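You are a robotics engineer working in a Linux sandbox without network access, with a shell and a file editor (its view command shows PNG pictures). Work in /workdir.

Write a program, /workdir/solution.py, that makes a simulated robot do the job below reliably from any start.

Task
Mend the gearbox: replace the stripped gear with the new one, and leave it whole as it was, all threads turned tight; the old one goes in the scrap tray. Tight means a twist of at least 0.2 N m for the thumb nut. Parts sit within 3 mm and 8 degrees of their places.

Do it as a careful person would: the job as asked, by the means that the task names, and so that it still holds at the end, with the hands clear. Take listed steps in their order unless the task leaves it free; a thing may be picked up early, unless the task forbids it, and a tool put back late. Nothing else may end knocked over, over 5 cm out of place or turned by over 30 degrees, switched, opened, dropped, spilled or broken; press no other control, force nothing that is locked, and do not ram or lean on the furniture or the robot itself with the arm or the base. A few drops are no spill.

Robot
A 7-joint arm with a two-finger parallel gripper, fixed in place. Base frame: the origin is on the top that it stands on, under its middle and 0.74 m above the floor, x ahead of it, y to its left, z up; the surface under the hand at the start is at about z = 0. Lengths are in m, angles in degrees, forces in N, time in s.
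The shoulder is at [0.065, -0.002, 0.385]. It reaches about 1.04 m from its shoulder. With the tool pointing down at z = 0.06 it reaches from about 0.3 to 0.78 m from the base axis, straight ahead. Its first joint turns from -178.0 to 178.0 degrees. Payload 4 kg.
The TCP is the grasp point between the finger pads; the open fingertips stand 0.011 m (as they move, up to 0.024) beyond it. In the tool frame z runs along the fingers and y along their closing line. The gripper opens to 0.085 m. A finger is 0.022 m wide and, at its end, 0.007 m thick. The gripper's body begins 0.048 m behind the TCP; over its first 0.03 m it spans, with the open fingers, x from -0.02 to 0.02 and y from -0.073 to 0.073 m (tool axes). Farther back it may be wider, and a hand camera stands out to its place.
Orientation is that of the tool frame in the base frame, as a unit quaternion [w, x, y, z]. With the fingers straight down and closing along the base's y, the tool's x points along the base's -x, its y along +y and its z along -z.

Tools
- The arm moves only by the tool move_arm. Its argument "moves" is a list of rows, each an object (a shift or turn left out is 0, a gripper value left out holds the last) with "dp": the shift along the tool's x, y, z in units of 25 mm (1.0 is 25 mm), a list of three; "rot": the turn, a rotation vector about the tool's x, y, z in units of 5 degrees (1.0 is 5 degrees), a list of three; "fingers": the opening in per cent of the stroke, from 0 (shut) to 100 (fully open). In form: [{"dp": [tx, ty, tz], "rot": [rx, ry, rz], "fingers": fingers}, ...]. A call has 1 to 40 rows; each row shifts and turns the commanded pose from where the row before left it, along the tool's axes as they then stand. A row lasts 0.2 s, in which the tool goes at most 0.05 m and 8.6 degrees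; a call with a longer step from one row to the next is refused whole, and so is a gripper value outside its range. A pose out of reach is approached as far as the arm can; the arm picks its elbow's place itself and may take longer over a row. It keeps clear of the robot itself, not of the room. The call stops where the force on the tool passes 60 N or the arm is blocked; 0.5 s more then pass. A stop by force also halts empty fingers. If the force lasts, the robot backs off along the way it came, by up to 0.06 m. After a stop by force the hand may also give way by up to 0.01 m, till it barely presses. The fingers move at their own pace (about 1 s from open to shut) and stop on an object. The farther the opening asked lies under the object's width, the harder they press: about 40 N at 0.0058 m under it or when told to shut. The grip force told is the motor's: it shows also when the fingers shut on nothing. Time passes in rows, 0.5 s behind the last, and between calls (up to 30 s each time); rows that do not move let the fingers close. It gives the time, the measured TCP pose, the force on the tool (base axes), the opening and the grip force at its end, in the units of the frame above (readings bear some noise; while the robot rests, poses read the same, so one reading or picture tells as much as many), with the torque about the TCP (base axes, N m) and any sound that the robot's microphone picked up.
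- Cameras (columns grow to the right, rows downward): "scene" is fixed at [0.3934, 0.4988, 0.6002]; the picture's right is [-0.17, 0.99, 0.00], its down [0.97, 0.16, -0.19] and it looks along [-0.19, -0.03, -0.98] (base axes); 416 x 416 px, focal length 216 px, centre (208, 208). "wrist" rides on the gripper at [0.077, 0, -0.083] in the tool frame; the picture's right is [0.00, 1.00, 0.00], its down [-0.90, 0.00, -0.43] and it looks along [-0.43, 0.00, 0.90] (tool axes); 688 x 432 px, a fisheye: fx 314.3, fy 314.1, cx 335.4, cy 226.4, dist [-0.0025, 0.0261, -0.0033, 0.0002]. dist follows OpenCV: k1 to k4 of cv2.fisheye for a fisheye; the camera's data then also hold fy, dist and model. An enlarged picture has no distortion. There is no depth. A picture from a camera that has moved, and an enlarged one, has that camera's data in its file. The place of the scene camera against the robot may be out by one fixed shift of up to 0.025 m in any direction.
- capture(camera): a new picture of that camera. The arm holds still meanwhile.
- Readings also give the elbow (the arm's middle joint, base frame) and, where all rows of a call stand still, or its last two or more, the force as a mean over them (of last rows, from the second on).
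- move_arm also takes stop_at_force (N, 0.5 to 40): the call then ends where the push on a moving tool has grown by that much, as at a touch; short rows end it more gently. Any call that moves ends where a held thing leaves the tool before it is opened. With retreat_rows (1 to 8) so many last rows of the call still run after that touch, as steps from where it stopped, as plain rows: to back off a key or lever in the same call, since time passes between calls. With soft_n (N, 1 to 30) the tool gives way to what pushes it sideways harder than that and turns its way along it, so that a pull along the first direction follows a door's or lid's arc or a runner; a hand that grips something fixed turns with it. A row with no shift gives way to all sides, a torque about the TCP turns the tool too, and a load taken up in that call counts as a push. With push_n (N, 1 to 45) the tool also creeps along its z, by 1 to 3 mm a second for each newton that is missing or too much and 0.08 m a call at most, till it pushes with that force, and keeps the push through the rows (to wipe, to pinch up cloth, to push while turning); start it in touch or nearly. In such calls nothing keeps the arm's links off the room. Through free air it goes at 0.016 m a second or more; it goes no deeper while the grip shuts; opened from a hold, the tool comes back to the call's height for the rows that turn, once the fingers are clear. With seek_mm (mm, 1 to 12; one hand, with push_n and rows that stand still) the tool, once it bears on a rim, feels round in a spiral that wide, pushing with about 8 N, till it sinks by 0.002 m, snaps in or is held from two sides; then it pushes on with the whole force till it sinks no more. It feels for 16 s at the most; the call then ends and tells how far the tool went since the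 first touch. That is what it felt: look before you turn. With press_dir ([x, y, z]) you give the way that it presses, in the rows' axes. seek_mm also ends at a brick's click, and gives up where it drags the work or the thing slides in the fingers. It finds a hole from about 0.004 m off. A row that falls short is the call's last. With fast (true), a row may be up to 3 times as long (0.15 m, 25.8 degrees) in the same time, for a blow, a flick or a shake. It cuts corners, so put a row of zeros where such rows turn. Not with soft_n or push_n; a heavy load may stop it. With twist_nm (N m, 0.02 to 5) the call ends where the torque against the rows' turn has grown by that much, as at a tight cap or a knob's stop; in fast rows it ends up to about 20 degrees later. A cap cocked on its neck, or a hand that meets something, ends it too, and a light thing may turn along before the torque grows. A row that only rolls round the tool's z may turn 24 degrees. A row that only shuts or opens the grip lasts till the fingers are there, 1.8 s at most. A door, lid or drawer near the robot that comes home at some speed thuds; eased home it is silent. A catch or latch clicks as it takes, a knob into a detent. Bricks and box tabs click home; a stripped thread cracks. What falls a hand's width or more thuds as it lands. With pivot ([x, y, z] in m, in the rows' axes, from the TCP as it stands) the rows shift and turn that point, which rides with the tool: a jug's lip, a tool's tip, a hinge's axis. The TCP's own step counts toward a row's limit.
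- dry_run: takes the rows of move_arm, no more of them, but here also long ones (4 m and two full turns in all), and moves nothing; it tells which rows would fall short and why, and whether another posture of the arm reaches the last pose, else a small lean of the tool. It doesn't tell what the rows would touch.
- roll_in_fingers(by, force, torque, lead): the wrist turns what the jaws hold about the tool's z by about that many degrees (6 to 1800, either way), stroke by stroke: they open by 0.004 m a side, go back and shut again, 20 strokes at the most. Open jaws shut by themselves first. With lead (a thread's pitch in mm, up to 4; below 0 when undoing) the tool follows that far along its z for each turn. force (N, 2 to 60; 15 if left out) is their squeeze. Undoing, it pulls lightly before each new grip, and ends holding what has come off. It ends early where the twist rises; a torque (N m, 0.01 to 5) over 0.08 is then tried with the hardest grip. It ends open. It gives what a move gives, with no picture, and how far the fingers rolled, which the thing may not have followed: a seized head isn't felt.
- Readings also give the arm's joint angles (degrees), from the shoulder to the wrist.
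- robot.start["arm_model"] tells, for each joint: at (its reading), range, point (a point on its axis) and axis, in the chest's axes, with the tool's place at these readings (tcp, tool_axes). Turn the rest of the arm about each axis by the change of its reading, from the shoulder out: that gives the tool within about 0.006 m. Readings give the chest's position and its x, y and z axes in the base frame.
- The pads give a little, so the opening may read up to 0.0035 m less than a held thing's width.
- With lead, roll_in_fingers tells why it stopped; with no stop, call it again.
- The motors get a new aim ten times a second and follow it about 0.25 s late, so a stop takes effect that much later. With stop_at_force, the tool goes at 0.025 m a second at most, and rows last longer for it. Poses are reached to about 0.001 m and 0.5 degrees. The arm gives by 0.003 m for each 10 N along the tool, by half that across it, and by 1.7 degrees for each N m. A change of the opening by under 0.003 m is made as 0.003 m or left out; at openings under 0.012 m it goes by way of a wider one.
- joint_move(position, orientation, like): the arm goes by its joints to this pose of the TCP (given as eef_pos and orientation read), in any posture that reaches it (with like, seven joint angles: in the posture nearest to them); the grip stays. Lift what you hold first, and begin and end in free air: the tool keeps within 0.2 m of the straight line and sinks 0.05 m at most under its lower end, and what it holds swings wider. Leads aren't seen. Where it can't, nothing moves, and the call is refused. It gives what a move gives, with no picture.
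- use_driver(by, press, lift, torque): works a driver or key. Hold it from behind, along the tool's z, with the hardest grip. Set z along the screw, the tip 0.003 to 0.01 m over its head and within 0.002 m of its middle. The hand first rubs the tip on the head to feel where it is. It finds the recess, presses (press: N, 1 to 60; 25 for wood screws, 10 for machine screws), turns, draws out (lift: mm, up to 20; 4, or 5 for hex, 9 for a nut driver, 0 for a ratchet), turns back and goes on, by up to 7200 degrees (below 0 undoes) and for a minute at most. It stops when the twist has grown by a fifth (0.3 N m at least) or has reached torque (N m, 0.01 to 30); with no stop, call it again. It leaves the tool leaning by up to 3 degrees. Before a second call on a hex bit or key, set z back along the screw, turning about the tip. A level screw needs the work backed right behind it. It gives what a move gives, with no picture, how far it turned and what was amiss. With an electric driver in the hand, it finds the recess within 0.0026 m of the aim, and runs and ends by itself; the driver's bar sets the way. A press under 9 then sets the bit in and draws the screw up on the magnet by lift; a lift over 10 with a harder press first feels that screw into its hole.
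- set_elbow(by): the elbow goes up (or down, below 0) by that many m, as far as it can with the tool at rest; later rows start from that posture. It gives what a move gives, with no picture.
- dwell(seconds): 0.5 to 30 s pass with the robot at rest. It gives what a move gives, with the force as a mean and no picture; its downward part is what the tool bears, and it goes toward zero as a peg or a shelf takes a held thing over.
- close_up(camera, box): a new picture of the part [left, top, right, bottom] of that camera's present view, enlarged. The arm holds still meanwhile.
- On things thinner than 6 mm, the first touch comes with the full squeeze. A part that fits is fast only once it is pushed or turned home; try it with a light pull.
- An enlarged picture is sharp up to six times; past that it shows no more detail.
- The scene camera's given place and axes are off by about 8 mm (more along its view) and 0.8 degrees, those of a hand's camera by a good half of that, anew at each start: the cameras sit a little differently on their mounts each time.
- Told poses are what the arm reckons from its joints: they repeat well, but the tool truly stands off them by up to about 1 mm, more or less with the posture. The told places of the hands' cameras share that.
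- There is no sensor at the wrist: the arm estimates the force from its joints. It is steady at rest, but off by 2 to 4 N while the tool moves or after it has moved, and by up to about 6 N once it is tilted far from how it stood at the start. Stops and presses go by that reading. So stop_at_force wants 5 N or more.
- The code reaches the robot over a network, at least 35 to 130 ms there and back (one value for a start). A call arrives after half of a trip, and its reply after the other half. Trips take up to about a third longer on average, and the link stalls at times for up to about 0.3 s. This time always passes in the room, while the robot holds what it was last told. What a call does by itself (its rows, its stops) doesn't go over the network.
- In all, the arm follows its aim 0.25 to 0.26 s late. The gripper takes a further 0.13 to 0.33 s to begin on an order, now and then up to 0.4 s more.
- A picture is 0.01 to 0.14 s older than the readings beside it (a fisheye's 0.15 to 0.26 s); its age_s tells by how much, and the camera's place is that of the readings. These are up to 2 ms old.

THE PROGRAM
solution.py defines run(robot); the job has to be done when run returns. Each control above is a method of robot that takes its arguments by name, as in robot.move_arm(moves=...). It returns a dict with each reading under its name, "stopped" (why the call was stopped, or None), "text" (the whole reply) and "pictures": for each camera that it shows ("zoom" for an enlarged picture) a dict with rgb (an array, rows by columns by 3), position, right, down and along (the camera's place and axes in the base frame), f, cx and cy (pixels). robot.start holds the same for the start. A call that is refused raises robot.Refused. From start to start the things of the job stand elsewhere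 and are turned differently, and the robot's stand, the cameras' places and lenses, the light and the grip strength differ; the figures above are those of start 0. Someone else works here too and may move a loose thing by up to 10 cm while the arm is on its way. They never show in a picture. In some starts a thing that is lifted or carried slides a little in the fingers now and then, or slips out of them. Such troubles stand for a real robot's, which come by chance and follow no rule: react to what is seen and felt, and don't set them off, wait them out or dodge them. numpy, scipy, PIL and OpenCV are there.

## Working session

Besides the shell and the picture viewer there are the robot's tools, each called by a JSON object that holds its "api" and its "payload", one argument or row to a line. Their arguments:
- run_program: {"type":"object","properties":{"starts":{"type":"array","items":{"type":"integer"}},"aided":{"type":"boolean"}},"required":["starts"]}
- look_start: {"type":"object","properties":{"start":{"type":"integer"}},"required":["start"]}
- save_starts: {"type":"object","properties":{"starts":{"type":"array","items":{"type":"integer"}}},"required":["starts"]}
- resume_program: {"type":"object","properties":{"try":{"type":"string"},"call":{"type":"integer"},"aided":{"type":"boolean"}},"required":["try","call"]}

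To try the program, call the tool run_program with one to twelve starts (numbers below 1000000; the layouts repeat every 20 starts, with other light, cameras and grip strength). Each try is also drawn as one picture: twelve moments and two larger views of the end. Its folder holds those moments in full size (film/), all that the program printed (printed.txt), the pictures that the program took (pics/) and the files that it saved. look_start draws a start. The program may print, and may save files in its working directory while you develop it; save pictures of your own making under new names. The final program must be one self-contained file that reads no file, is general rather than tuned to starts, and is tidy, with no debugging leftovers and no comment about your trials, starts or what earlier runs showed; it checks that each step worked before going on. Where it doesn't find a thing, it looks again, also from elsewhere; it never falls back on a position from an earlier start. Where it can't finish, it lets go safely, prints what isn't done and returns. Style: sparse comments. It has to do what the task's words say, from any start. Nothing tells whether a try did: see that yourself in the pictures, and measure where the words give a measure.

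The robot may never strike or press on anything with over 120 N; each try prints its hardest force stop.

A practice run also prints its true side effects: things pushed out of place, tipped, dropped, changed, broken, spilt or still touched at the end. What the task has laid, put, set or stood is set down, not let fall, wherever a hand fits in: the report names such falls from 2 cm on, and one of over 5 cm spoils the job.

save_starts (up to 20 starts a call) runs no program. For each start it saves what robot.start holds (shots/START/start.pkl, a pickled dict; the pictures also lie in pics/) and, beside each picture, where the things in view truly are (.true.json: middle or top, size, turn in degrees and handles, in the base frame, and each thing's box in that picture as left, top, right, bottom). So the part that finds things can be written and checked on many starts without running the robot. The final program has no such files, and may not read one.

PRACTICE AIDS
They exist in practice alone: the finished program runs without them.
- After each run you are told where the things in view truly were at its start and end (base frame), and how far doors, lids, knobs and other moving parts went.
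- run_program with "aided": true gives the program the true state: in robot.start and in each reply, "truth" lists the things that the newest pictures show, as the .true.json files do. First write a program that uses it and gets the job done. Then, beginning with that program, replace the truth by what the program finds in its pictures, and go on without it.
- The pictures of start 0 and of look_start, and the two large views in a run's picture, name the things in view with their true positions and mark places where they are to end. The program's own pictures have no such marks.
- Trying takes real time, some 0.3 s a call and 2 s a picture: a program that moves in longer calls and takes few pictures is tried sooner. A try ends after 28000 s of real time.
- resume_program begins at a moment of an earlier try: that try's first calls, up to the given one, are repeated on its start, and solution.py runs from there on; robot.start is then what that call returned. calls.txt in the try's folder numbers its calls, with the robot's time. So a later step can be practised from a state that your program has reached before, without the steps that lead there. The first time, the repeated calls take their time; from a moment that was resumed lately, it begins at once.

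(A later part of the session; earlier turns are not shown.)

{"api": "run_program", "payload": {
  "starts": [612,615,616,600,601,603,605,607,609,610,613,618]
}}

```text
start 612: the program ran to its end; ended at 872 s after 387 calls; force stops 0; side effects: none; picture: runs/034_start612/film.png
truly, at the start (base frame, m): new gear middle [0.049, -0.804, 0.025], turned -124.0 degrees; black gear middle [0.026, -0.5, 0.064], turned -90.0 degrees; blue gear middle [0.026, -0.54, 0.061], turned -87.0 degrees; encoder disc middle [0.026, -0.54, 0.077], turned -90.0 degrees; bearing bridge middle [0.026, -0.5, 0.093], turned -90.0 degrees; thumb nut middle [0.026, -0.414, 0.097], turned -90.0 degrees; thumb nut middle [0.026, -0.586, 0.097], turned -90.0 degrees; stripped gear middle [0.026, -0.46, 0.059], turned -90.0 degrees; scrap top [0.076, -0.23, 0.004], turned -90.0 degrees; leaflet middle [0.278, -0.394, 0.133], turned -81.0 degrees; scrap tray middle [0.076, -0.23, 0.014], turned -90.0 degrees
truly, at the end (base frame, m): new gear middle [0.026, -0.46, 0.059], turned -107.0 degrees; black gear middle [0.026, -0.5, 0.064], turned -96.0 degrees; blue gear middle [0.026, -0.54, 0.061], turned -82.0 degrees; encoder disc middle [0.026, -0.54, 0.077], turned -97.0 degrees; bearing bridge middle [0.026, -0.5, 0.092], turned -90.0 degrees; thumb nut middle [0.026, -0.414, 0.097], turned -97.0 degrees; thumb nut middle [0.026, -0.586, 0.097], turned -89.0 degrees; stripped gear middle [0.076, -0.235, 0.029], turned -90.0 degrees; scrap top [0.076, -0.23, 0.004], turned -90.0 degrees; leaflet middle [0.278, -0.394, 0.133], turned -81.0 degrees
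encoder disc: it slipped out of the fingers
The gearbox is mended.

start 615: the program ran to its end; ended at 848 s after 376 calls; force stops 0; side effects: none; picture: runs/034_start615/film.png
truly, at the start (base frame, m): new gear middle [0.228, 0.179, 0.025], turned 130.0 degrees; black gear middle [0.301, 0.335, 0.064], turned -135.0 degrees; blue gear middle [0.273, 0.307, 0.061], turned -132.0 degrees; encoder disc middle [0.273, 0.307, 0.077], turned -135.0 degrees; bearing bridge middle [0.301, 0.335, 0.093], turned -135.0 degrees; thumb nut middle [0.362, 0.396, 0.097], turned -135.0 degrees; thumb nut middle [0.24, 0.274, 0.097], turned -135.0 degrees; stripped gear middle [0.33, 0.363, 0.059], turned -135.0 degrees; scrap top [0.528, 0.491, 0.004], turned -135.0 degrees
truly, at the end (base frame, m): new gear middle [0.33, 0.363, 0.059], turned 127.0 degrees; black gear middle [0.301, 0.335, 0.064], turned -136.0 degrees; blue gear middle [0.273, 0.307, 0.061], turned -125.0 degrees; encoder disc middle [0.273, 0.307, 0.077], turned -135.0 degrees; bearing bridge middle [0.301, 0.335, 0.092], turned -135.0 degrees; thumb nut middle [0.362, 0.396, 0.097], turned -146.0 degrees; thumb nut middle [0.24, 0.274, 0.097], turned -141.0 degrees; stripped gear middle [0.528, 0.49, 0.029], turned -135.0 degrees; scrap top [0.528, 0.491, 0.004], turned -135.0 degrees; leaflet middle [0.506, 0.223, 0.133], turned -134.0 degrees
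bridge: it slipped out of the fingers
The gearbox is mended.

start 616: the program ran to its end; ended at 795 s after 349 calls; force stops 0; side effects: none; picture: runs/034_start616/film.png
truly, at the start (base frame, m): new gear middle [0.039, -0.545, 0.025], turned -143.0 degrees; black gear middle [0.126, -0.5, 0.064], turned -90.0 degrees; blue gear middle [0.126, -0.54, 0.061], turned -87.0 degrees; encoder disc middle [0.126, -0.54, 0.077], turned -90.0 degrees; bearing bridge middle [0.126, -0.5, 0.093], turned -90.0 degrees; thumb nut middle [0.126, -0.414, 0.097], turned -90.0 degrees; thumb nut middle [0.126, -0.586, 0.097], turned -90.0 degrees; stripped gear middle [0.126, -0.46, 0.059], turned -90.0 degrees; scrap top [0.176, -0.23, 0.004], turned -90.0 degrees
truly, at the end (base frame, m): new gear middle [0.126, -0.46, 0.059], turned -143.0 degrees; black gear middle [0.126, -0.5, 0.064], turned -90.0 degrees; blue gear middle [0.126, -0.54, 0.061], turned -87.0 degrees; encoder disc middle [0.126, -0.54, 0.077], turned -91.0 degrees; bearing bridge middle [0.126, -0.5, 0.092], turned -90.0 degrees; thumb nut middle [0.126, -0.414, 0.097], turned -99.0 degrees; thumb nut middle [0.126, -0.586, 0.097], turned -94.0 degrees; stripped gear middle [0.175, -0.23, 0.029], turned -90.0 degrees; scrap top [0.176, -0.23, 0.004], turned -90.0 degrees; leaflet middle [0.416, -0.385, 0.133], turned -101.0 degrees
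The gearbox is mended.

start 600: the program ran to its end; ended at 903 s after 388 calls; force stops 0; side effects: none; picture: runs/034_start600/film.png
truly, at the start (base frame, m): new gear middle [0.114, 0.255, 0.025], turned 3.0 degrees; black gear middle [0.301, 0.335, 0.064], turned -135.0 degrees; blue gear middle [0.273, 0.307, 0.061], turned -132.0 degrees; encoder disc middle [0.273, 0.307, 0.077], turned -135.0 degrees; bearing bridge middle [0.301, 0.335, 0.093], turned -135.0 degrees; thumb nut middle [0.362, 0.396, 0.097], turned -135.0 degrees; thumb nut middle [0.24, 0.274, 0.097], turned -135.0 degrees; stripped gear middle [0.33, 0.363, 0.059], turned -135.0 degrees; scrap top [0.528, 0.491, 0.004], turned -135.0 degrees
truly, at the end (base frame, m): new gear middle [0.329, 0.363, 0.059], turned 3.0 degrees; black gear middle [0.302, 0.335, 0.064], turned -137.0 degrees; blue gear middle [0.273, 0.307, 0.061], turned -132.0 degrees; encoder disc middle [0.273, 0.307, 0.077], turned -136.0 degrees; bearing bridge middle [0.301, 0.335, 0.092], turned -135.0 degrees; thumb nut middle [0.362, 0.396, 0.097], turned -144.0 degrees; thumb nut middle [0.24, 0.274, 0.097], turned -143.0 degrees; stripped gear middle [0.528, 0.491, 0.029], turned -135.0 degrees; scrap top [0.528, 0.491, 0.004], turned -135.0 degrees; leaflet middle [0.552, 0.123, 0.133], turned -137.0 degrees
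black gear: the black gear doesn't go home
black gear: the black gear doesn't go home
thumb nut: the fingers missed the thumb nut
The gearbox is mended.

start 601: the program ran to its end; ended at 780 s after 344 calls; force stops 0; side effects: none; picture: runs/034_start601/film.png
truly, at the start (base frame, m): new gear middle [0.352, -0.15, 0.025], turned 95.0 degrees; black gear middle [0.45, -0.076, 0.064], turned -180.0 degrees; blue gear middle [0.41, -0.076, 0.061], turned -177.0 degrees; encoder disc middle [0.41, -0.076, 0.077], turned -180.0 degrees; bearing bridge middle [0.45, -0.076, 0.093], turned 180.0 degrees; thumb nut middle [0.536, -0.076, 0.097], turned 180.0 degrees; thumb nut middle [0.364, -0.076, 0.097], turned 180.0 degrees; stripped gear middle [0.49, -0.076, 0.059], turned -180.0 degrees; scrap top [0.72, -0.126, 0.004], turned -180.0 degrees; leaflet middle [0.553, -0.307, 0.133], turned -180.0 degrees
truly, at the end (base frame, m): new gear middle [0.49, -0.076, 0.059], turned 32.0 degrees; black gear middle [0.45, -0.076, 0.064], turned -163.0 degrees; blue gear middle [0.41, -0.076, 0.061], turned -176.0 degrees; encoder disc middle [0.41, -0.076, 0.077], turned -175.0 degrees; bearing bridge middle [0.45, -0.076, 0.092], turned -180.0 degrees; thumb nut middle [0.536, -0.076, 0.097], turned 170.0 degrees; thumb nut middle [0.364, -0.076, 0.097], turned 175.0 degrees; stripped gear middle [0.72, -0.127, 0.029], turned -176.0 degrees; scrap top [0.72, -0.126, 0.004], turned -180.0 degrees; leaflet middle [0.553, -0.307, 0.133], turned -180.0 degrees; scrap tray middle [0.72, -0.126, 0.014], turned -180.0 degrees
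The gearbox is mended.

start 603: the program ran to its end; ended at 1011 s after 465 calls; force stops 0; side effects: none; picture: runs/034_start603/film.png
truly, at the start (base frame, m): new gear middle [0.292, -0.745, 0.025], turned -80.0 degrees; black gear middle [0.126, -0.5, 0.064], turned -90.0 degrees; blue gear middle [0.126, -0.54, 0.061], turned -87.0 degrees; encoder disc middle [0.126, -0.54, 0.077], turned -90.0 degrees; bearing bridge middle [0.126, -0.5, 0.093], turned -90.0 degrees; thumb nut middle [0.126, -0.414, 0.097], turned -90.0 degrees; thumb nut middle [0.126, -0.586, 0.097], turned -90.0 degrees; stripped gear middle [0.126, -0.46, 0.059], turned -90.0 degrees; scrap top [0.176, -0.23, 0.004], turned -90.0 degrees; leaflet middle [0.403, -0.416, 0.133], turned -82.0 degrees; scrap tray middle [0.176, -0.23, 0.014], turned -90.0 degrees
truly, at the end (base frame, m): new gear middle [0.126, -0.46, 0.059], turned -40.0 degrees; black gear middle [0.126, -0.5, 0.064], turned -90.0 degrees; blue gear middle [0.126, -0.54, 0.061], turned -86.0 degrees; encoder disc middle [0.126, -0.54, 0.077], turned -90.0 degrees; bearing bridge middle [0.126, -0.5, 0.092], turned -90.0 degrees; thumb nut middle [0.126, -0.414, 0.097], turned -98.0 degrees; thumb nut middle [0.126, -0.586, 0.097], turned -24.0 degrees; stripped gear middle [0.176, -0.231, 0.029], turned -90.0 degrees; scrap top [0.176, -0.23, 0.004], turned -90.0 degrees; leaflet middle [0.403, -0.416, 0.133], turned -82.0 degrees
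thumb nut: it slipped out of the fingers
bridge: it slipped out of the fingers
bridge: it slipped out of the fingers
The gearbox is mended.

start 605: the program ran to its end; ended at 870 s after 369 calls; force stops 0; side effects: none; picture: runs/034_start605/film.png
truly, at the start (base frame, m): new gear middle [0.124, -0.681, 0.025], turned 153.0 degrees; black gear middle [0.126, -0.5, 0.064], turned -90.0 degrees; blue gear middle [0.126, -0.54, 0.061], turned -87.0 degrees; encoder disc middle [0.126, -0.54, 0.077], turned -90.0 degrees; bearing bridge middle [0.126, -0.5, 0.093], turned -90.0 degrees; thumb nut middle [0.126, -0.414, 0.097], turned -90.0 degrees; thumb nut middle [0.126, -0.586, 0.097], turned -90.0 degrees; stripped gear middle [0.126, -0.46, 0.059], turned -90.0 degrees; scrap top [0.176, -0.23, 0.004], turned -90.0 degrees
truly, at the end (base frame, m): new gear middle [0.126, -0.46, 0.059], turned 153.0 degrees; black gear middle [0.126, -0.5, 0.064], turned -90.0 degrees; blue gear middle [0.126, -0.54, 0.061], turned -87.0 degrees; encoder disc middle [0.126, -0.54, 0.077], turned -90.0 degrees; bearing bridge middle [0.126, -0.5, 0.092], turned -90.0 degrees; thumb nut middle [0.126, -0.414, 0.097], turned -91.0 degrees; thumb nut middle [0.126, -0.586, 0.097], turned -98.0 degrees; stripped gear middle [0.176, -0.229, 0.029], turned -90.0 degrees; scrap top [0.176, -0.23, 0.004], turned -90.0 degrees; leaflet middle [0.394, -0.552, 0.133], turned -78.0 degrees
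black gear: the black gear doesn't go home
The gearbox is mended.

start 607: the program ran to its end; ended at 834 s after 356 calls; force stops 0; side effects: none; picture: runs/034_start607/film.png
truly, at the start (base frame, m): new gear middle [0.048, -0.632, 0.025], turned 72.0 degrees; black gear middle [0.126, -0.5, 0.064], turned -90.0 degrees; blue gear middle [0.126, -0.54, 0.061], turned -87.0 degrees; encoder disc middle [0.126, -0.54, 0.077], turned -90.0 degrees; bearing bridge middle [0.126, -0.5, 0.093], turned -90.0 degrees; thumb nut middle [0.126, -0.414, 0.097], turned -90.0 degrees; thumb nut middle [0.126, -0.586, 0.097], turned -90.0 degrees; stripped gear middle [0.126, -0.46, 0.059], turned -90.0 degrees; scrap top [0.223, -0.494, 0.004], turned -94.0 degrees
truly, at the end (base frame, m): new gear middle [0.126, -0.46, 0.059], turned 72.0 degrees; black gear middle [0.126, -0.5, 0.064], turned -90.0 degrees; blue gear middle [0.126, -0.54, 0.061], turned -87.0 degrees; encoder disc middle [0.126, -0.54, 0.077], turned -90.0 degrees; bearing bridge middle [0.126, -0.499, 0.092], turned -90.0 degrees; thumb nut middle [0.126, -0.414, 0.097], turned -98.0 degrees; thumb nut middle [0.126, -0.586, 0.097], turned -99.0 degrees; stripped gear middle [0.223, -0.494, 0.029], turned -90.0 degrees; scrap top [0.223, -0.494, 0.004], turned -94.0 degrees; scrap tray middle [0.223, -0.494, 0.014], turned -94.0 degrees; leaflet middle [0.437, -0.471, 0.133], turned -85.0 degrees
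The gearbox is mended.

start 609: the program ran to its end; ended at 862 s after 374 calls; force stops 0; side effects: none; picture: runs/034_start609/film.png
truly, at the start (base frame, m): new gear middle [0.071, -0.716, 0.025], turned 70.0 degrees; black gear middle [0.126, -0.5, 0.064], turned -90.0 degrees; blue gear middle [0.126, -0.54, 0.061], turned -87.0 degrees; encoder disc middle [0.126, -0.54, 0.077], turned -90.0 degrees; bearing bridge middle [0.126, -0.5, 0.093], turned -90.0 degrees; thumb nut middle [0.126, -0.414, 0.097], turned -90.0 degrees; thumb nut middle [0.126, -0.586, 0.097], turned -90.0 degrees; stripped gear middle [0.126, -0.46, 0.059], turned -90.0 degrees; scrap top [0.176, -0.23, 0.004], turned -90.0 degrees
truly, at the end (base frame, m): new gear middle [0.126, -0.46, 0.059], turned 69.0 degrees; black gear middle [0.126, -0.5, 0.064], turned -90.0 degrees; blue gear middle [0.126, -0.54, 0.061], turned -87.0 degrees; encoder disc middle [0.126, -0.54, 0.077], turned -90.0 degrees; bearing bridge middle [0.126, -0.5, 0.092], turned -90.0 degrees; thumb nut middle [0.126, -0.414, 0.097], turned -99.0 degrees; thumb nut middle [0.126, -0.586, 0.097], turned -94.0 degrees; stripped gear middle [0.176, -0.229, 0.029], turned -90.0 degrees; scrap top [0.176, -0.23, 0.004], turned -90.0 degrees; leaflet middle [0.421, -0.398, 0.133], turned -95.0 degrees
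The gearbox is mended.

start 610: the program ran to its end; ended at 807 s after 344 calls; force stops 0; side effects: none; picture: runs/034_start610/film.png
truly, at the start (base frame, m): new gear middle [0.39, -0.18, 0.025], turned 59.0 degrees; black gear middle [0.45, -0.076, 0.064], turned -180.0 degrees; blue gear middle [0.41, -0.076, 0.061], turned -177.0 degrees; encoder disc middle [0.41, -0.076, 0.077], turned 180.0 degrees; bearing bridge middle [0.45, -0.076, 0.093], turned 180.0 degrees; thumb nut middle [0.536, -0.076, 0.097], turned 180.0 degrees; thumb nut middle [0.364, -0.076, 0.097], turned 180.0 degrees; stripped gear middle [0.49, -0.076, 0.059], turned 180.0 degrees; scrap top [0.72, -0.126, 0.004], turned 180.0 degrees; leaflet middle [0.489, -0.345, 0.133], turned -179.0 degrees; scrap tray middle [0.72, -0.126, 0.014], turned 180.0 degrees
truly, at the end (base frame, m): new gear middle [0.49, -0.076, 0.059], turned 59.0 degrees; black gear middle [0.45, -0.076, 0.064], turned -179.0 degrees; blue gear middle [0.41, -0.076, 0.061], turned -176.0 degrees; encoder disc middle [0.41, -0.076, 0.077], turned -174.0 degrees; bearing bridge middle [0.45, -0.076, 0.092], turned 180.0 degrees; thumb nut middle [0.536, -0.076, 0.097], turned 173.0 degrees; thumb nut middle [0.364, -0.076, 0.097], turned 171.0 degrees; stripped gear middle [0.72, -0.127, 0.029], turned -180.0 degrees; scrap top [0.72, -0.126, 0.004], turned -180.0 degrees; leaflet middle [0.489, -0.345, 0.133], turned -179.0 degrees; scrap tray middle [0.72, -0.126, 0.014], turned -180.0 degrees
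The gearbox is mended.

start 613: the program ran to its end; ended at 853 s after 362 calls; force stops 0; side effects: none; picture: runs/034_start613/film.png
truly, at the start (base frame, m): new gear middle [0.31, 0.394, 0.025], turned -154.0 degrees; black gear middle [0.372, 0.264, 0.064], turned -135.0 degrees; blue gear middle [0.344, 0.236, 0.061], turned -132.0 degrees; encoder disc middle [0.344, 0.236, 0.077], turned -135.0 degrees; bearing bridge middle [0.372, 0.264, 0.093], turned -135.0 degrees; thumb nut middle [0.433, 0.325, 0.097], turned -135.0 degrees; thumb nut middle [0.311, 0.204, 0.097], turned -135.0 degrees; stripped gear middle [0.4, 0.293, 0.059], turned -135.0 degrees; scrap top [0.598, 0.42, 0.004], turned -135.0 degrees; leaflet middle [0.558, 0.075, 0.133], turned -129.0 degrees; notebook middle [0.298, -0.269, 0.007], turned -49.0 degrees
truly, at the end (base frame, m): new gear middle [0.4, 0.293, 0.059], turned -154.0 degrees; black gear middle [0.372, 0.265, 0.064], turned -135.0 degrees; blue gear middle [0.344, 0.236, 0.061], turned -131.0 degrees; encoder disc middle [0.344, 0.236, 0.077], turned -135.0 degrees; bearing bridge middle [0.372, 0.265, 0.092], turned -135.0 degrees; thumb nut middle [0.433, 0.325, 0.097], turned -145.0 degrees; thumb nut middle [0.311, 0.204, 0.097], turned -142.0 degrees; stripped gear middle [0.599, 0.42, 0.029], turned -131.0 degrees; scrap top [0.598, 0.42, 0.004], turned -135.0 degrees; leaflet middle [0.558, 0.075, 0.133], turned -129.0 degrees; scrap tray middle [0.598, 0.42, 0.014], turned -135.0 degrees
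The gearbox is mended.

start 618: the program ran to its end; ended at 883 s after 393 calls; force stops 0; side effects: none; picture: runs/034_start618/film.png
truly, at the start (base frame, m): new gear middle [0.345, -0.183, 0.025], turned 28.0 degrees; black gear middle [0.45, -0.076, 0.064], turned -180.0 degrees; blue gear middle [0.41, -0.076, 0.061], turned -177.0 degrees; encoder disc middle [0.41, -0.076, 0.077], turned 180.0 degrees; bearing bridge middle [0.45, -0.076, 0.093], turned 180.0 degrees; thumb nut middle [0.536, -0.076, 0.097], turned 180.0 degrees; thumb nut middle [0.364, -0.076, 0.097], turned 180.0 degrees; stripped gear middle [0.49, -0.076, 0.059], turned 180.0 degrees; scrap top [0.72, -0.126, 0.004], turned 180.0 degrees; scrap tray middle [0.72, -0.126, 0.014], turned 180.0 degrees; leaflet middle [0.363, -0.394, 0.133], turned -178.0 degrees
truly, at the end (base frame, m): new gear middle [0.49, -0.076, 0.059], turned 27.0 degrees; black gear middle [0.45, -0.076, 0.064], turned 179.0 degrees; blue gear middle [0.41, -0.076, 0.061], turned -177.0 degrees; encoder disc middle [0.41, -0.076, 0.077], turned 179.0 degrees; bearing bridge middle [0.45, -0.076, 0.092], turned 180.0 degrees; thumb nut middle [0.536, -0.076, 0.097], turned 168.0 degrees; thumb nut middle [0.364, -0.076, 0.097], turned 179.0 degrees; stripped gear middle [0.72, -0.124, 0.029], turned 176.0 degrees; scrap top [0.72, -0.126, 0.004], turned 180.0 degrees; leaflet middle [0.363, -0.394, 0.133], turned -178.0 degrees; scrap tray middle [0.72, -0.126, 0.014], turned 180.0 degrees
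thumb nut: it slipped out of the fingers
bridge: it slipped out of the fingers
The gearbox is mended.
```

```bash
cd /workdir && cat dev/p5_job.py
```

```text
# ---------------------------------------------------------------- job

TRAVEL = 118.0  # a carried part's lowest point clears the gearbox at this height
HOVER = 45.0
STROKE = 290.0
ROOM = (5, 24, 0), (1.5, 14, 0), (0, 8, 0), (0, 8, 4), (0, 8, 7)  # margin, spare opening and extra height of a grip
SHIFTS = sorted(([x, 0, -15 - z] for x in range(-8, 9, 2) for z in range(0, 13, 2)), key=lambda s: 2 * abs(s[0]) - s[2])
BACK_LEAN, FORE_LEAN = 38.0, 70.0  # leaning any farther brings the camera or the gripper down to the bench


def tipped(yaw, tilt):
    return turn(UP, yaw) @ turn(SIDE, -tilt)


def backed(tool, by=HOVER):
    return tool.shifted(8 * UP - (by - 8) * tool.R[:, 2])


def skew(R):
    """The tilt that a part, held with these axes in the tool frame, has when the tool points straight down."""
    return np.degrees(np.arctan2(-R[0, 2], -R[2, 2]))


def askew(R):
    """Whether a part so held has its axis toward a finger."""
    return abs(R[1, 2]) > 0.3


def least_tilt(R):
    """The tilt nearest to upright that a part so held can be given by leaning the hand."""
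    return min((wrap(skew(R) + lean) for lean in (np.clip(-skew(R), -BACK_LEAN, FORE_LEAN), FORE_LEAN)), key=abs)


def clamped(part, pose, tool):
    """The pose in the tool frame that a part lying so takes when the fingers shut on it."""
    held = tool.inverse() @ pose
    if askew(held.R):
        return held
    axis = (tool.R[2] if tilt_of(pose.R) < 10 else held.R[:, 2]) * [1, 0, 1]
    axis /= norm(axis)
    return Pose(held(part.middle) * [1, 0, 1] - axis * part.middle[2], np.array([np.cross(axis, SIDE), -SIDE, axis]).T)


class Job:
    def __init__(self, robot):
        self.robot = robot
        self.arm = Arm(robot)
        self.bench = Bench(self.arm)
        self.untouched = list(self.bench.fitted)
        self.part = self.held = self.last_seen = None
        self.blocked, self.cramped = [], []
        self.todo = ["finding the parts"]

    def grasps(self, part, pose, R, higher):
        """The tool poses with these axes, and the widths, at which the pads get a hold of the part lying so."""
        holds, play = part.holds(), 3 + 20 * abs(R[:, 1] @ pose.R[:, 2])
        if askew(R.T @ pose.R):
            across = (part.skin - part.middle) @ pose.R.T @ R[:, 1]
            centre = part.middle + pose.R.T @ R[:, 1] * (across.max() + across.min()) / 2
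            holds, play = [(centre, centre + np.outer(range(-3, 4), pose.R[2]), np.ptp(across))], 3
        for centre, contact, width in holds:
            tips, contact = hand_points(round(width + play)), pose(contact)
            tips = tips[tips[:, 2] > -20]
            for shift in SHIFTS:
                tool = Pose(pose(centre) + higher * UP + R @ shift, R)
                x, _, z = tool.local(contact).T
                if (((np.abs(x) < 10) & (z < fingertip(width) - 2)).sum() >= min(4, len(contact))
                        and tool(tips)[:, 2].min() > part.level(pose) + 1.5
                        and not within(part.solids, pose.local(tool(tips)), 0.5).any()):
                    yield tool, width
                    break

    def grips(self, part, pose):
        """Lists of yaws and leans with which to grip the part, the best first."""
        tilt, azimuth, lean = tilt_of(pose.R), self.arm.azimuth(pose.p), self.arm.lean_for(pose.p)
        yaws = self.bench.yaws(135)
        if not part.round:
            yield [(azimuth + wrap(2 * (heading(pose.R[:, 0]) - azimuth)) / 2, lean)]
            return
        if tilt < 10:
            yield [(yaw, lean) for yaw in (about(azimuth, (0, 15, 30)) if lean else yaws)]

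        def cost(grip):
            R = hand(*grip).T @ pose.R
            swing = abs(wrap(grip[0] - yaw_of(self.arm.pose)))
            return 20 * (abs(skew(R)) > 5) + abs(least_tilt(R)) + 0.3 * abs(grip[1]) + swing / 20

        along = [heading(side * pose.R[:, 2]) for side in (1, -1)] if 10 <= tilt < 165 else yaws
        leans = {0, 20, -20, 35, -min(tilt, BACK_LEAN), min(tilt, FORE_LEAN - 5)}
        for options in (sorted(product(along, leans), key=cost), product(yaws, (0, 20, 35, -20))):
            yield [(yaw, lean) for yaw, lean in options
                   if self.arm.at_ease(Pose(pose(part.middle) - 15 * hand(yaw, lean)[:, 2], hand(yaw, lean)))]

    def free_grips(self, part, pose, straight):
        for grips in self.grips(part, pose):
            turns = [hand(*grip) for grip in grips if not (straight and askew(hand(*grip).T @ pose.R))]
            for (margin, spare, higher), R in product(ROOM, turns):
                for tool, width in self.grasps(part, pose, R, higher):
                    gap = min(round(width + spare), 85)
                    if self.bench.clear(tool, gap, part, margin, backed(tool)) and not self.bench.touches(
                            tool(between_pads(width, gap)), part, 0):
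                        yield tool, width, gap

    def plan(self, part, pose, straight=False):
        """The best free way to grip the part, unlike those that met something: tool pose, width and opening."""
        first = None
        for grip in self.free_grips(part, pose, straight):
            if not any(norm(grip[0].p - t.p) < 15 and norm(rotvec(grip[0].R.T @ t.R)) < 35 for t in self.blocked):
                return grip
            first = first or grip
        if not first:
            raise Cramped(f"there is no way to grip the {part.name}")
        return first

    def drag(self, part):
        """Draws the part into the open, with the shut fingertips on top of it or hooked between its ribs."""
        arm, bench, pose = self.arm, self.bench, part.pose
        across, body = heading(pose.R[:, 0]) + 90, pose(part.body)
        turns = product(bench.yaws(120), (0, 180)) if part.round else product((across, across + 180), (0, 35, -35))
        top = pose(part.middle) * FLAT + UP * (body[:, 2].max() + fingertip(0))
        ways = []
        for by, (yaw, aside) in product((40, 55, 70, 90), turns):
            way = toward(yaw + aside) * by
            swept = np.vstack([body + way * share for share in (0.4, 0.7, 1, 1.2)])
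            met = [t for t in bench.others(part) if within(t.solids, t.pose.local(swept), 1).any()]
            if bench.tray in met or within(FRAME, bench.box.local(swept), 1).any():
                continue
            tools = [Pose(top + ahead * toward(yaw), hand(yaw)) for ahead in ([0] if part.round else (-3.5, 5, 12, 20))]
            tools = [tool for tool in tools if arm.at_ease(tool) and bench.clear(tool, 0, part, 0, backed(tool))]
            with suppress(Cramped):
                if tools and self.plan(part, pose.shifted(0.75 * way)):
                    ways.append((sum(1 if t in bench.nuts else 3 for t in met), len(ways), tools[0], way, met))
        if not ways:
            raise Cramped(f"there is no way to grip the {part.name}")
        _, _, tool, way, met = min(ways)
        arm.travel(backed(tool, 20), self.height(), gap=0)
        arm.go(tool.shifted(-25 * UP), step=4, touch=6)
        arm.send([{}] * 5 + arm.rows(arm.pose.shifted(way), 1.5), push_n=8)
        part.pose = None
        arm.rise(self.height(), step=15)
        for thing in met:
            with suppress(Trouble):
                bench.search(thing, thing.pose.p + way / 2)

    def check_grip(self, part, width, slack=4):
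        if not width - slack < self.arm.gap < width + slack:
            self.arm.grip(width + 12)
            self.bench.missed = [part.pose] + self.bench.missed[:1]
            raise Trouble(f"the fingers missed the {part.name}")

    def close_on(self, part, width):
        arm = self.arm
        arm.grip(0)
        self.held = clamped(part, part.pose, arm.pose)
        self.check_grip(part, width, width - 5 if askew(self.held.R) else 4)
        self.part, part.pose, arm.holding = part, None, arm.gap
        self.blocked, self.bench.missed = [], []

    def height(self, *others):
        """The height of the TCP at which the hand and its load clear the gearbox, also with these other axes."""
        depths = [self.part.depth(R @ self.held.R) - R[2] @ self.held.p
                  for R in (self.arm.pose.R, *others) if self.arm.holding]
        return TRAVEL + max([26] + depths)

    def pull(self, goal):
        if self.arm.go(goal, step=8, touch=22):
            raise Stuck(f"the {self.part.name} doesn't come free")

    def slide_out(self):
        """Slides the held part out from under the gearbox's plate, if it has got there."""
        arm, box, edge = self.arm, self.bench.box, PLATE.hi[1] + 4
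        P = box.local((arm.pose @ self.held)(self.part.skin))
        y = P[(np.abs(P) < [PLATE.hi[0] - 4, edge - 2, PLATE.lo[2] - 2]).all(1), 1]
        if len(y):
            self.pull(arm.aim.shifted(box.R[:, 1] * np.sign(y.mean()) * (edge - np.abs(y).min()) + 2 * UP))

    def lift(self):
        short = self.height() - self.arm.aim.p[2]
        if short > 2:
            self.pull(self.arm.aim.shifted(short * UP))

    def let_go(self):
        arm, part = self.arm, self.part
        part.pose = arm.pose @ self.held
        arm.grip(arm.gap + 16)
        arm.rise(arm.pose.p[2] + HOVER, step=15, rest=2)

    def on_stud(self, part):
        x, y, z = self.bench.box.local(part.pose.p)
        return part in self.bench.nuts and np.hypot(abs(x) - STUD_X, y) < 5 and z > 80 and tilt_of(part.pose.R) < 12

    def pick(self, part):
        """Finds the part and lifts it in whatever grip it allows."""
        arm, bench = self.arm, self.bench
        known = part in self.untouched
        self.untouched = [p for p in self.untouched if p is not part]
        fallen = False
        for _ in range(9):
            lost = part.pose is None
            if lost:
                known, fallen = False, True
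                bench.search(part, self.last_seen)
            self.last_seen = part.pose(part.middle)
            if self.on_stud(part):
                self.unscrew(part)
                return self.lift()
            try:
                tool, width, gap = self.plan(part, part.pose)
            except Cramped:
                if part.round and not any(norm(p - self.last_seen) < 10 for p in self.cramped):
                    self.cramped.append(self.last_seen)
                    bench.mistaken += [self.last_seen] * lost
                    raise
                self.drag(part)
                continue
            try:
                arm.travel(backed(tool), self.height(), gap=gap)
            except Trouble:
                self.blocked.append(tool)
                raise
            arm.raise_elbow()
            if not known:
                if bench.confirm(part, fallen=fallen):
                    known = norm(part.pose(part.middle) - self.last_seen) < 8
                else:
                    bench.mistaken += [self.last_seen] * lost
                continue
            try:
                if arm.go(tool, step=8, touch=12):
                    self.blocked.append(tool)
                    raise Trouble(f"the fingers met something at the {part.name}")
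                self.close_on(part, width)
            except Trouble:
                arm.go(backed(arm.pose), step=10, touch=22)
                raise
            self.slide_out()
            if tilt_of(-tool.R) > 10:
                self.pull(arm.aim.shifted(8 * UP))
                self.pull(backed(arm.aim.shifted(-8 * UP)))
            return self.lift()
        raise Trouble(f"the {part.name} can't be made out from close by")

    def fetch(self, part):
        """Lifts the part in a straight grip; sets it down and grips it anew as often as that takes."""
        for _ in range(7):
            if self.arm.holding:
                self.lift()
            else:
                self.pick(part)
            if tilt_of(-self.held.R) < 6 and abs(self.held.p[2] - part.grip) < 11:
                return
            self.park(part)
        raise Trouble(f"the {part.name} can't be set upright")

    def inspect(self):
        """Sees how the part now sits between the fingers."""
        arm, part = self.arm, self.part
        pads = Pose(np.array([0, 0, 15.0]), np.eye(3))
        guesses = [arm.pose @ Pose(pads.p + [0, 0, slid], turn(SIDE, pitch)) @ pads.inverse() @ self.held
                   for slid in (0, 6, 12, -6) for pitch in (0, 7, -7, 15, -15)]
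        close = arm.zoom(guesses[0](part.middle), part.radius + 10)
        pose, share = recognise(close, part, guesses, 9, 0.6, [4, 4, 4, 0.7, 5, 0.7])
        if share > MATCH:
            self.held = arm.pose.inverse() @ Pose(pose.p, trued(pose.R, guesses[0].R[:, 2], 2.5))

    def descend(self, goal, force):
        """Lets the part down toward the goal till it bears; returns how far over the goal that is."""
        tool = goal @ self.held.inverse()
        self.arm.go(tool.shifted(-20 * UP), step=4, touch=force)
        return (self.arm.pose @ self.held).p[2] - goal.p[2]

    def hover(self, goal, clearance):
        """Brings the part over the goal and looks at it; tells whether it has kept its angle in the fingers."""
        arm, tool, before = self.arm, goal @ self.held.inverse(), skew(self.held.R)
        arm.travel(tool.shifted(UP * (clearance + 14)), self.height(tool.R, hand(0)), step=25)
        arm.raise_elbow()
        self.inspect()
        return abs(wrap(skew(self.held.R) - before)) < 4

    def can_right(self, part, pose):
        """Whether the part, lying so, can be gripped in a way that brings it nearer to upright."""
        with suppress(Trouble):
            R = self.plan(part, pose, straight=True)[0].R.T @ pose.R
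            return part.settle(abs(least_tilt(R)) + 5) < tilt_of(pose.R) - 10
        return False

    def resting_place(self, part):
        """A free place for the held part, as upright as this grip allows, and the tilt that it will take there."""
        arm, bench, held = self.arm, self.bench, skew(self.held.R)
        spots = bench.places(part)
        for share in (1, 0.8, 0.6, 0):
            tilt = wrap(held + share * wrap(least_tilt(self.held.R) - held))
            rest = part.settle(abs(tilt) + 5)
            if 0 < share < 1 and rest >= part.settle(abs(held)):
                continue
            for spot, yaw in product(spots[::1 if abs(held) < 25 else 3], bench.yaws(120 if part.round else 1)):
                goal = part.resting(spot, tipped(yaw, np.copysign(max(abs(tilt), rest), tilt)))
                tool = goal @ self.held.inverse()
                if not arm.at_ease(tool) or not bench.clear(tool.shifted(6 * UP), round(arm.gap + 16), part, 8,
                                                            tool.shifted(HOVER * UP)):
                    continue
                if not rest or self.can_right(part, part.resting(spot, tipped(yaw, np.copysign(rest, tilt)))):
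                    return goal, rest
        raise Trouble(f"there is no place to put the {part.name}")

    def put_aside(self, part):
        """Sets down in the open a part that is held askew, tipped toward upright."""
        arm, bench = self.arm, self.bench
        R = max((hand(bench.yaw) @ turn([roll, 0, 0]) for roll in (25, -25)), key=lambda R: (R @ self.held.R)[2, 2])
        for spot in bench.places(part):
            tool = Pose(spot + 40 * UP, R)
            if bench.clear(tool, round(arm.gap + 16), part, 10, tool.shifted(HOVER * UP)):
                arm.travel(tool.shifted(HOVER * UP), self.height(R) + 15, step=25)
                arm.go(tool.shifted(-20 * UP), step=4, touch=6)
                self.let_go()
                part.pose, self.last_seen = None, spot
                return
        raise Trouble(f"there is no place to put the {part.name}")

    def roll_over(self, bridge):
        """Rights the upturned bridge: stands one rib on the edge of the gearbox's plate and lets it roll off."""
        arm, bench = self.arm, self.bench
        for x, side in product((-40, -65, 70), (-1, 1)):
            spot = bench.box([x, side * (PLATE.hi[1] + 9), PLATE.hi[2]])
            goal = bridge.resting(spot, hand(bench.yaw) @ self.held.R)
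            tool = goal @ self.held.inverse()
            landing = goal(bridge.body) * FLAT + 20 * side * bench.box.R[:, 1] + 5 * UP
            if (bench.clear(tool, round(arm.gap + 16), bridge, 0, tool.shifted(HOVER * UP))
                    and not bench.touches(landing, bridge, 3)):
                arm.travel(tool.shifted(HOVER * UP), self.height(), step=25)
                self.descend(goal, 6)
                self.let_go()
                bridge.pose, self.last_seen = None, spot
                return
        raise Trouble("there is no place to turn the bridge over")

    def park(self, part):
        if askew(self.held.R):
            return self.put_aside(part)
        if not part.round and tilt_of(-self.held.R) > 135:
            return self.roll_over(part)
        goal, rest = self.resting_place(part)
        if not self.hover(goal, 45):
            goal, rest = self.resting_place(part)
        self.arm.travel((goal @ self.held.inverse()).shifted(UP * 45), self.height(hand(0)), step=10)
        over = self.descend(goal, 6)
        if over > (13 if self.arm.steep(self.arm.pose) else 7):
            self.bench.taken = self.bench.taken[-2:] + [goal.p * FLAT]
            raise Trouble(f"the place for the {part.name} isn't free")
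        self.let_go()
        self.last_seen = part.pose.p
        falls = rest or tilt_of(goal.R) > 10 or over < -4.5
        part.pose = None if falls else standing(part.pose.p * FLAT, heading(part.pose.R[:, 0]))

    def in_tray(self, gear):
        middle = self.bench.tray.pose.p * FLAT
        azimuth = self.arm.azimuth(middle)
        R = tipped(azimuth, self.arm.lean_for(middle)) @ turn(UP, self.bench.yaw - azimuth)
        return Pose(middle + UP * (4 + gear.depth(R)), R)

    def scrap(self, gear):
        arm, bench, tray = self.arm, self.bench, self.bench.tray
        if tray.pose is not None:
            self.last_seen = tray.pose.p
            self.hover(self.in_tray(gear), TRAVEL - 4)
            load = self.held(gear.skin)
            bench.confirm(tray, 35, [Block(load.min(0), load.max(0))])
        if tray.pose is None:
            self.park(gear)
            bench.search(tray, self.last_seen)
            raise Trouble("the scrap tray had been moved")
        goal = self.in_tray(gear)
        arm.travel((goal @ self.held.inverse()).shifted(40 * UP), self.height(), step=25)
        if self.descend(goal, 6) > 8:
            raise Trouble("the gear met something in the scrap tray")
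        self.let_go()

    def scrapped(self):
        bench = self.bench
        for thing in (bench.tray, bench.old):
            bench.search(thing, thing.pose.p)
        return (np.abs(bench.tray.pose.local(bench.old.pose(bench.old.middle))) < [50, 40, 45]).all()

    def mount(self, part):
        arm, bench = self.arm, self.bench
        seat, nut = bench.seat(part), part in bench.nuts
        top = STUD_TOP if nut or part is bench.bridge else SHAFT_TOP
        goal = standing(seat.p * FLAT + UP * THREAD_TOP, arm.azimuth(seat.p)) if nut else standing(seat.p, bench.yaw)
        self.hover(goal, top - goal.p[2] + 5)
        if abs(skew(self.held.R)) > 12:
            raise Trouble(f"the {part.name} has turned in the fingers")
        arm.go((goal @ self.held.inverse()).shifted(UP * (top - goal.p[2] + 5)), step=10)
        for tries_left in (2, 1, 0):
            if self.descend(goal, 8 if tries_left == 2 else 12) < 2.5:
                break
            if not tries_left:
                raise Trouble(f"the {part.name} doesn't go home")
            arm.send([{}] * 3, push_n=8, seek_mm=4)
            goal = Pose((arm.pose @ self.held).p * FLAT + goal.p * UP, goal.R)
        if nut:
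            self.screw_on(part)
        else:
            self.let_go()
        part.pose = seat
        if not bench.confirm(part, 8) or norm(part.pose.p - seat.p) > 3 or tilt_of(part.pose.R) > 6:
            raise Trouble(f"the {part.name} doesn't sit in its place")
        part.pose = seat

    def wind_up(self, nut, foot, roll):
        """Brings the open fingers round the nut, with the wrist rolled for the next stroke."""
        arm = self.arm
        tool = Pose(foot + UP * nut.grip, hand(arm.azimuth(foot) + roll))
        arm.send([fingers(nut.width + 8)] + roll_rows(roll - arm.roll()))
        if norm(arm.pose.p - tool.p) > 1 and arm.go(tool, step=8, touch=15):
            raise Trouble("the fingers met something at the thumb nut")

    def unscrew(self, nut):
        arm, local = self.arm, self.bench.box.local(nut.pose.p)
        foot = self.bench.box([np.copysign(STUD_X, local[0]), 0, local[2]])
        arm.travel(Pose(foot + UP * (nut.grip + 32), hand(arm.azimuth(foot))), TRAVEL + 26, gap=nut.width + 12)
        arm.raise_elbow()
        for _ in range(14):
            self.wind_up(nut, foot, -STROKE / 2)
            arm.send([fingers(0)] + roll_rows(STROKE))
            self.check_grip(nut, nut.width)
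            z = arm.pose.p[2]
            arm.send([{"dp": [0, 0, -2 / 25]}] * 2 + [{}] * 2)
            if arm.pose.p[2] - z > 1.2 and abs(arm.force[2]) < 5.5:
                nut.pose = standing(arm.pose.p - UP * nut.grip)
                return self.close_on(nut, nut.width)
            arm.go(arm.pose.shifted(UP * (z - arm.pose.p[2])))
            foot[2] = min(foot[2] + PITCH * STROKE / 360, THREAD_TOP + 1)
        arm.grip(nut.width + 12)
        raise Trouble("the thumb nut doesn't come off")

    def screw_on(self, nut):
        arm, seat = self.arm, self.bench.seat(nut)
        foot = seat.p * FLAT + UP * THREAD_TOP
        nut.pose = standing(foot)
        arm.grip(nut.width + 8)
        arm.go(Pose(foot + UP * nut.grip, hand(arm.azimuth(foot))))
        for _ in range(18):
            self.wind_up(nut, foot, STROKE / 2)
            arm.send([fingers(0), {"dp": [0, 0, 1.2 / 25]}] + roll_rows(-STROKE), twist_nm=0.25)
            self.check_grip(nut, nut.width)
            foot[2] = max(foot[2] - PITCH * (STROKE / 2 - arm.roll()) / 360, seat.p[2])
            if arm.stopped and foot[2] < seat.p[2] + 2:
                arm.read(self.robot.roll_in_fingers(by=60, force=40, torque=0.3, lead=PITCH))
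                if "twist" in arm.stopped:
                    arm.grip(nut.width + 12)
                    return arm.rise(arm.pose.p[2] + HOVER, step=15, rest=2)
        arm.grip(nut.width + 12)
        raise Trouble("the thumb nut doesn't get tight")

    def persist(self, step, part):
        """Fetches the part and does the step with it; after a mishap, looks again and starts over."""
        arm, mishaps = self.arm, Counter()
        while sum(mishaps.values()) < 12 and max(mishaps.values(), default=0) < 4:
            try:
                self.fetch(part)
                return step(part)
            except (Trouble, self.robot.Refused) as trouble:
                print(f"{part.name}: {trouble}")
                mishaps[str(trouble)] += 0.5 if isinstance(trouble, Dropped) else 1
                if isinstance(trouble, Dropped):
                    arm.grip(part.width + 12)
                    self.last_seen = arm.pose.p
                elif isinstance(trouble, Stuck):
                    self.let_go()
                if not arm.holding:
                    part.pose = None
        raise Trouble(f"the {part.name} can't be managed")

    def work(self):
        bench = self.bench
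        for look in (bench.find_gearbox, bench.survey):
            try:
                look()
            except Trouble as trouble:
                print(f"looking again: {trouble}")
                look()
        steps = [(f"taking off the {part.name}", self.park, part) for part in bench.fitted[:-1]]
        steps += [("scrapping the stripped gear", self.scrap, bench.old)]
        steps += [(f"fitting the {part.name}", self.mount, part)
                  for part in [bench.new, bench.black, bench.blue, bench.disc, bench.bridge] + bench.nuts]
        self.todo = [text for text, _, _ in steps] + ["checking the scrap tray"]
        for _, step, part in steps:
            self.persist(step, part)
            self.todo.pop(0)
        for _ in range(3):
            if self.scrapped():
                return self.todo.clear()
            self.persist(self.scrap, bench.old)

    def withdraw(self):
        """Puts down whatever is still held, on the spot if need be, and lifts the hand clear."""
        arm = self.arm
        steps = [self.lift, lambda: self.park(self.part)] * 3
        steps += [lambda: arm.go(arm.pose.shifted(-UP * arm.pose.p[2]), step=4, touch=6), self.let_go]
        for step in steps:
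            with suppress(Trouble, self.robot.Refused):
                if arm.holding:
                    step()
        with suppress(Trouble, self.robot.Refused):
            arm.rise(250)


def run(robot):
    job = Job(robot)
    try:
        job.work()
    except Exception as trouble:
        print(f"Stopped: {trouble}.")
    job.withdraw()
    print("Not done: " + "; ".join(job.todo) + "." if job.todo else "The gearbox is mended.")
```

```bash
cd /workdir && cat dev/s.sh dev/w.sh dev/l.sh; cat dev/h.py; ls runs/034_start600
```

```text
#!/bin/bash
# s.sh run_dir: only sightings, mishaps and grips
grep -E "SEE|PRINT|INJECT|close_on|descend|REFUSED|out of reach, .*row [0-9]* \(|untwist" "$@" | /workdir/dev/l.sh | sed -e 's/dguess \[[^]]*\] //; s/ yaw [-0-9.]* [0-9.]*s//; s/ F \[[^]]*\] Mz [-0-9.]*//; s/{.stop_at_force.: [0-9]*} //; s/<pick<fetch//; s/thumb nut/nut/' | cut -c1-150
#!/bin/bash
# w.sh run pattern before after [nth]: a window of the short log round the nth match
f=/workdir/runs/$1/log.txt; n=$(grep -n -E "$2" $f | sed -n "${5:-1}p" | cut -d: -f1)
sed -n "$((n-$3)),$((n+$4))p" $f | /workdir/dev/l.sh | sed -E -e 's/dguess \[[^]]*\] //; s/ yaw [-0-9.]* [0-9.]*s//; s/ Mz [-0-9.]*//; s/\{.stop_at_force.: [0-9]*\} //; s/<(pick|fetch|_stress|_st|_w)[a-z_<]*//; s/thumb nut/nut/; s/encoder disc/disc/; s/ gear//; s/^[0-9]+ [0-9]+ //; s/\.[0-9]( |\]|,)/\1/g; s/\. / /g; s/, / /g; s/stopped in row 1: //' | grep -v -E "^(rise<travel|travel<over|set_elbow)" | cut -c1-130
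#!/bin/bash
sed -e 's/the commanded pose is now the measured one//; s/stopped in row [0-9]*: the force on the tool changed by as much as was as[a-z]*/TOUCH/; s/<_run_code.*_module[a-z_]*//; s/<_run_[a-z_<]*//; s/<_r[a-z_]* / /; s/<_ / /; s/  */ /g; s/\[ /[/g; s/ ]/]/g' "$@"


# ---- dev harness
import pickle, traceback, time, sys
np.set_printoptions(precision=1, suppress=True, linewidth=200)
LOG = open('log.txt', 'w')
def log(*a):
    LOG.write(' '.join(str(x) for x in a) + '\n'); LOG.flush()
_print = print
def print(*a):
    log('PRINT', *a); _print(*a)
TN = {'bridge': 'bearing bridge', 'gearbox': 'bearing bridge', 'scrap tray': 'scrap'}
class Proxy:
    def __init__(s, r): s.r = r; s.start = r.start; s.Refused = r.Refused; s.o = r.start; s.n = 0; s.k = 0
    def __getattr__(s, name):
        def call(**kw):
            s.n += 1
            who = '<'.join(f.name for f in traceback.extract_stack()[-2::-1] if f.name not in ('send', 'go', 'call', 'run', 'work', 'persist', '<module>', '_run'))[:44]
            try: o = getattr(s.r, name)(**kw)
            except s.Refused as e: log(s.n, name, 'REFUSED', e); raise
            s.o = o
            if name in ('capture', 'close_up'):
                s.pic = list(o['pictures'].values())[0]
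                if name == 'capture': s.save('wide')
            else:
                opt = {k: v for k, v in kw.items() if k != 'moves'}
                ex = [l for l in o['text'].split('\n') if l.split(':')[0] not in KNOWN and not (o['stopped'] and l.startswith('stopped'))]
                log(s.n, f"{o['t']:.0f}", name if name != 'move_arm' else '', who, opt or '', 'p', np.array(o['eef_pos']) * 1000, 'F', o['ft_force'], 'Mz', o['moment'][2], 'gap', round(o['opening'] * 1000, 1), 'q', np.array(o['joint angles']).astype(int), (o['stopped'] or '')[:70], ex or '')
            return o
        return call
    def save(s, tag, **more):
        s.k += 1; a = s.job.arm; b = s.job.bench.box
        pickle.dump(dict(pic=s.pic, p=a.pose.p, R=a.pose.R, gap=a.gap, fix=a.fix, truth=s.o.get('truth'), box=b and (b.p, b.R), poses=[t.pose and (t.pose.p, t.pose.R) for t in s.job.bench.things], **more), open('%03d_%s.pkl' % (s.k, tag), 'wb'))
    def true(s, thing, p):
        T = [t for t in s.o.get('truth') or [] if t['name'] == TN.get(thing.name, thing.name)]
        if not T: return None, None
        t = min(T, key=lambda t: norm(np.array(t.get('centre', t.get('top'))) * 1000 - p))
        return np.array(t.get('centre', t.get('top'))) * 1000, t
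KNOWN = ['t', 'eef_pos', 'orientation', 'ft_force', 'mean force', 'moment', 'opening', 'gripper_force', 'joint angles', 'elbow', "joints allow a turn about the tool's z of", 'chest position', 'chest axes']
_recognise, _calibrate, _run = recognise, calibrate, run
def recognise(view, thing, guesses, reach, grain, sigma, *more):
    t0 = time.process_time(); pose, share = _recognise(view, thing, guesses, reach, grain, sigma, *more)
    who = sys._getframe(1).f_code.co_name
    if who in ('calibrate',): return pose, share
    PX.save(who + '_' + thing.name.replace(' ', '')[:8], name=thing.name, guesses=[(g.p, g.R) for g in guesses], args=(reach, grain, sigma), pose=(pose.p, pose.R), share=share)
    c, t = PX.true(thing, pose(thing.middle)); c = c if c is None else c + UP * {'gearbox': -25, 'scrap tray': 10}.get(thing.name, 0)
    log('  SEE', PX.k, who, thing.name, 'share %.2f' % share, 'off%.0f' % (10 * off_colour(view, thing, pose)) + ('' if not more or more[0](pose) else 'FLOAT'), pose.p, 'tilt %.0f' % tilt_of(pose.R), 'dguess', pose.p - guesses[0].p, *(() if c is None else ('ERR', pose(thing.middle) - c, 'tilt', t.get('tilt'), 'yaw', t.get('yaw'))), '%.1fs' % (time.process_time() - t0))
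    return pose, share
def calibrate(views, box, nut):
    fix, box = _calibrate(views, box, nut); log('CAL', np.round(fix, 2).tolist(), box.p, '%.2f' % heading(box.R[:, 0])); return fix, box
_init = Job.__init__
def _i(self, robot): robot.job = self; _init(self, robot)
Job.__init__ = _i
_work0 = Job.work
def _w(self):
    try: _work0(self)
    except Trouble: raise
    except Exception: log(traceback.format_exc()); _print('EXCEPTION', traceback.format_exc()[-300:]); raise
Job.work = _w
def run(robot):
    global PX
    PX = Proxy(robot)
    try: _run(PX)
    except Exception: log(traceback.format_exc()); _print('EXCEPTION', traceback.format_exc()[-300:])
001_wide.pkl
002_spot_gearbox.pkl
003_wide.pkl
004_spot_gearbox.pkl
005_wide.pkl
006_spot_scraptra.pkl
007_spot_newgear.pkl
008_wide.pkl
009_spot_scraptra.pkl
010_inspect_thumbnut.pkl
011_inspect_thumbnut.pkl
012_inspect_bridge.pkl
013_inspect_encoderd.pkl
014_inspect_bluegear.pkl
015_inspect_blackgea.pkl
016_inspect_stripped.pkl
017_confirm_scraptra.pkl
018_confirm_newgear.pkl
019_inspect_newgear.pkl
020_confirm_newgear.pkl
021_confirm_blackgea.pkl
022_inspect_blackgea.pkl
023_inspect_blackgea.pkl
024_inspect_blackgea.pkl
025_confirm_blackgea.pkl
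026_confirm_bluegear.pkl
027_inspect_bluegear.pkl
028_confirm_bluegear.pkl
029_confirm_encoderd.pkl
030_inspect_encoderd.pkl
031_confirm_encoderd.pkl
032_confirm_bridge.pkl
033_inspect_bridge.pkl
034_confirm_bridge.pkl
035_confirm_thumbnut.pkl
036_inspect_thumbnut.pkl
037_confirm_thumbnut.pkl
038_confirm_thumbnut.pkl
039_wide.pkl
040_spot_thumbnut.pkl
041_confirm_thumbnut.pkl
042_inspect_thumbnut.pkl
043_confirm_thumbnut.pkl
044_wide.pkl
045_spot_scraptra.pkl
046_wide.pkl
047_spot_stripped.pkl
calls.txt
film
film.png
log.txt
pics
printed.txt
solution.py
```

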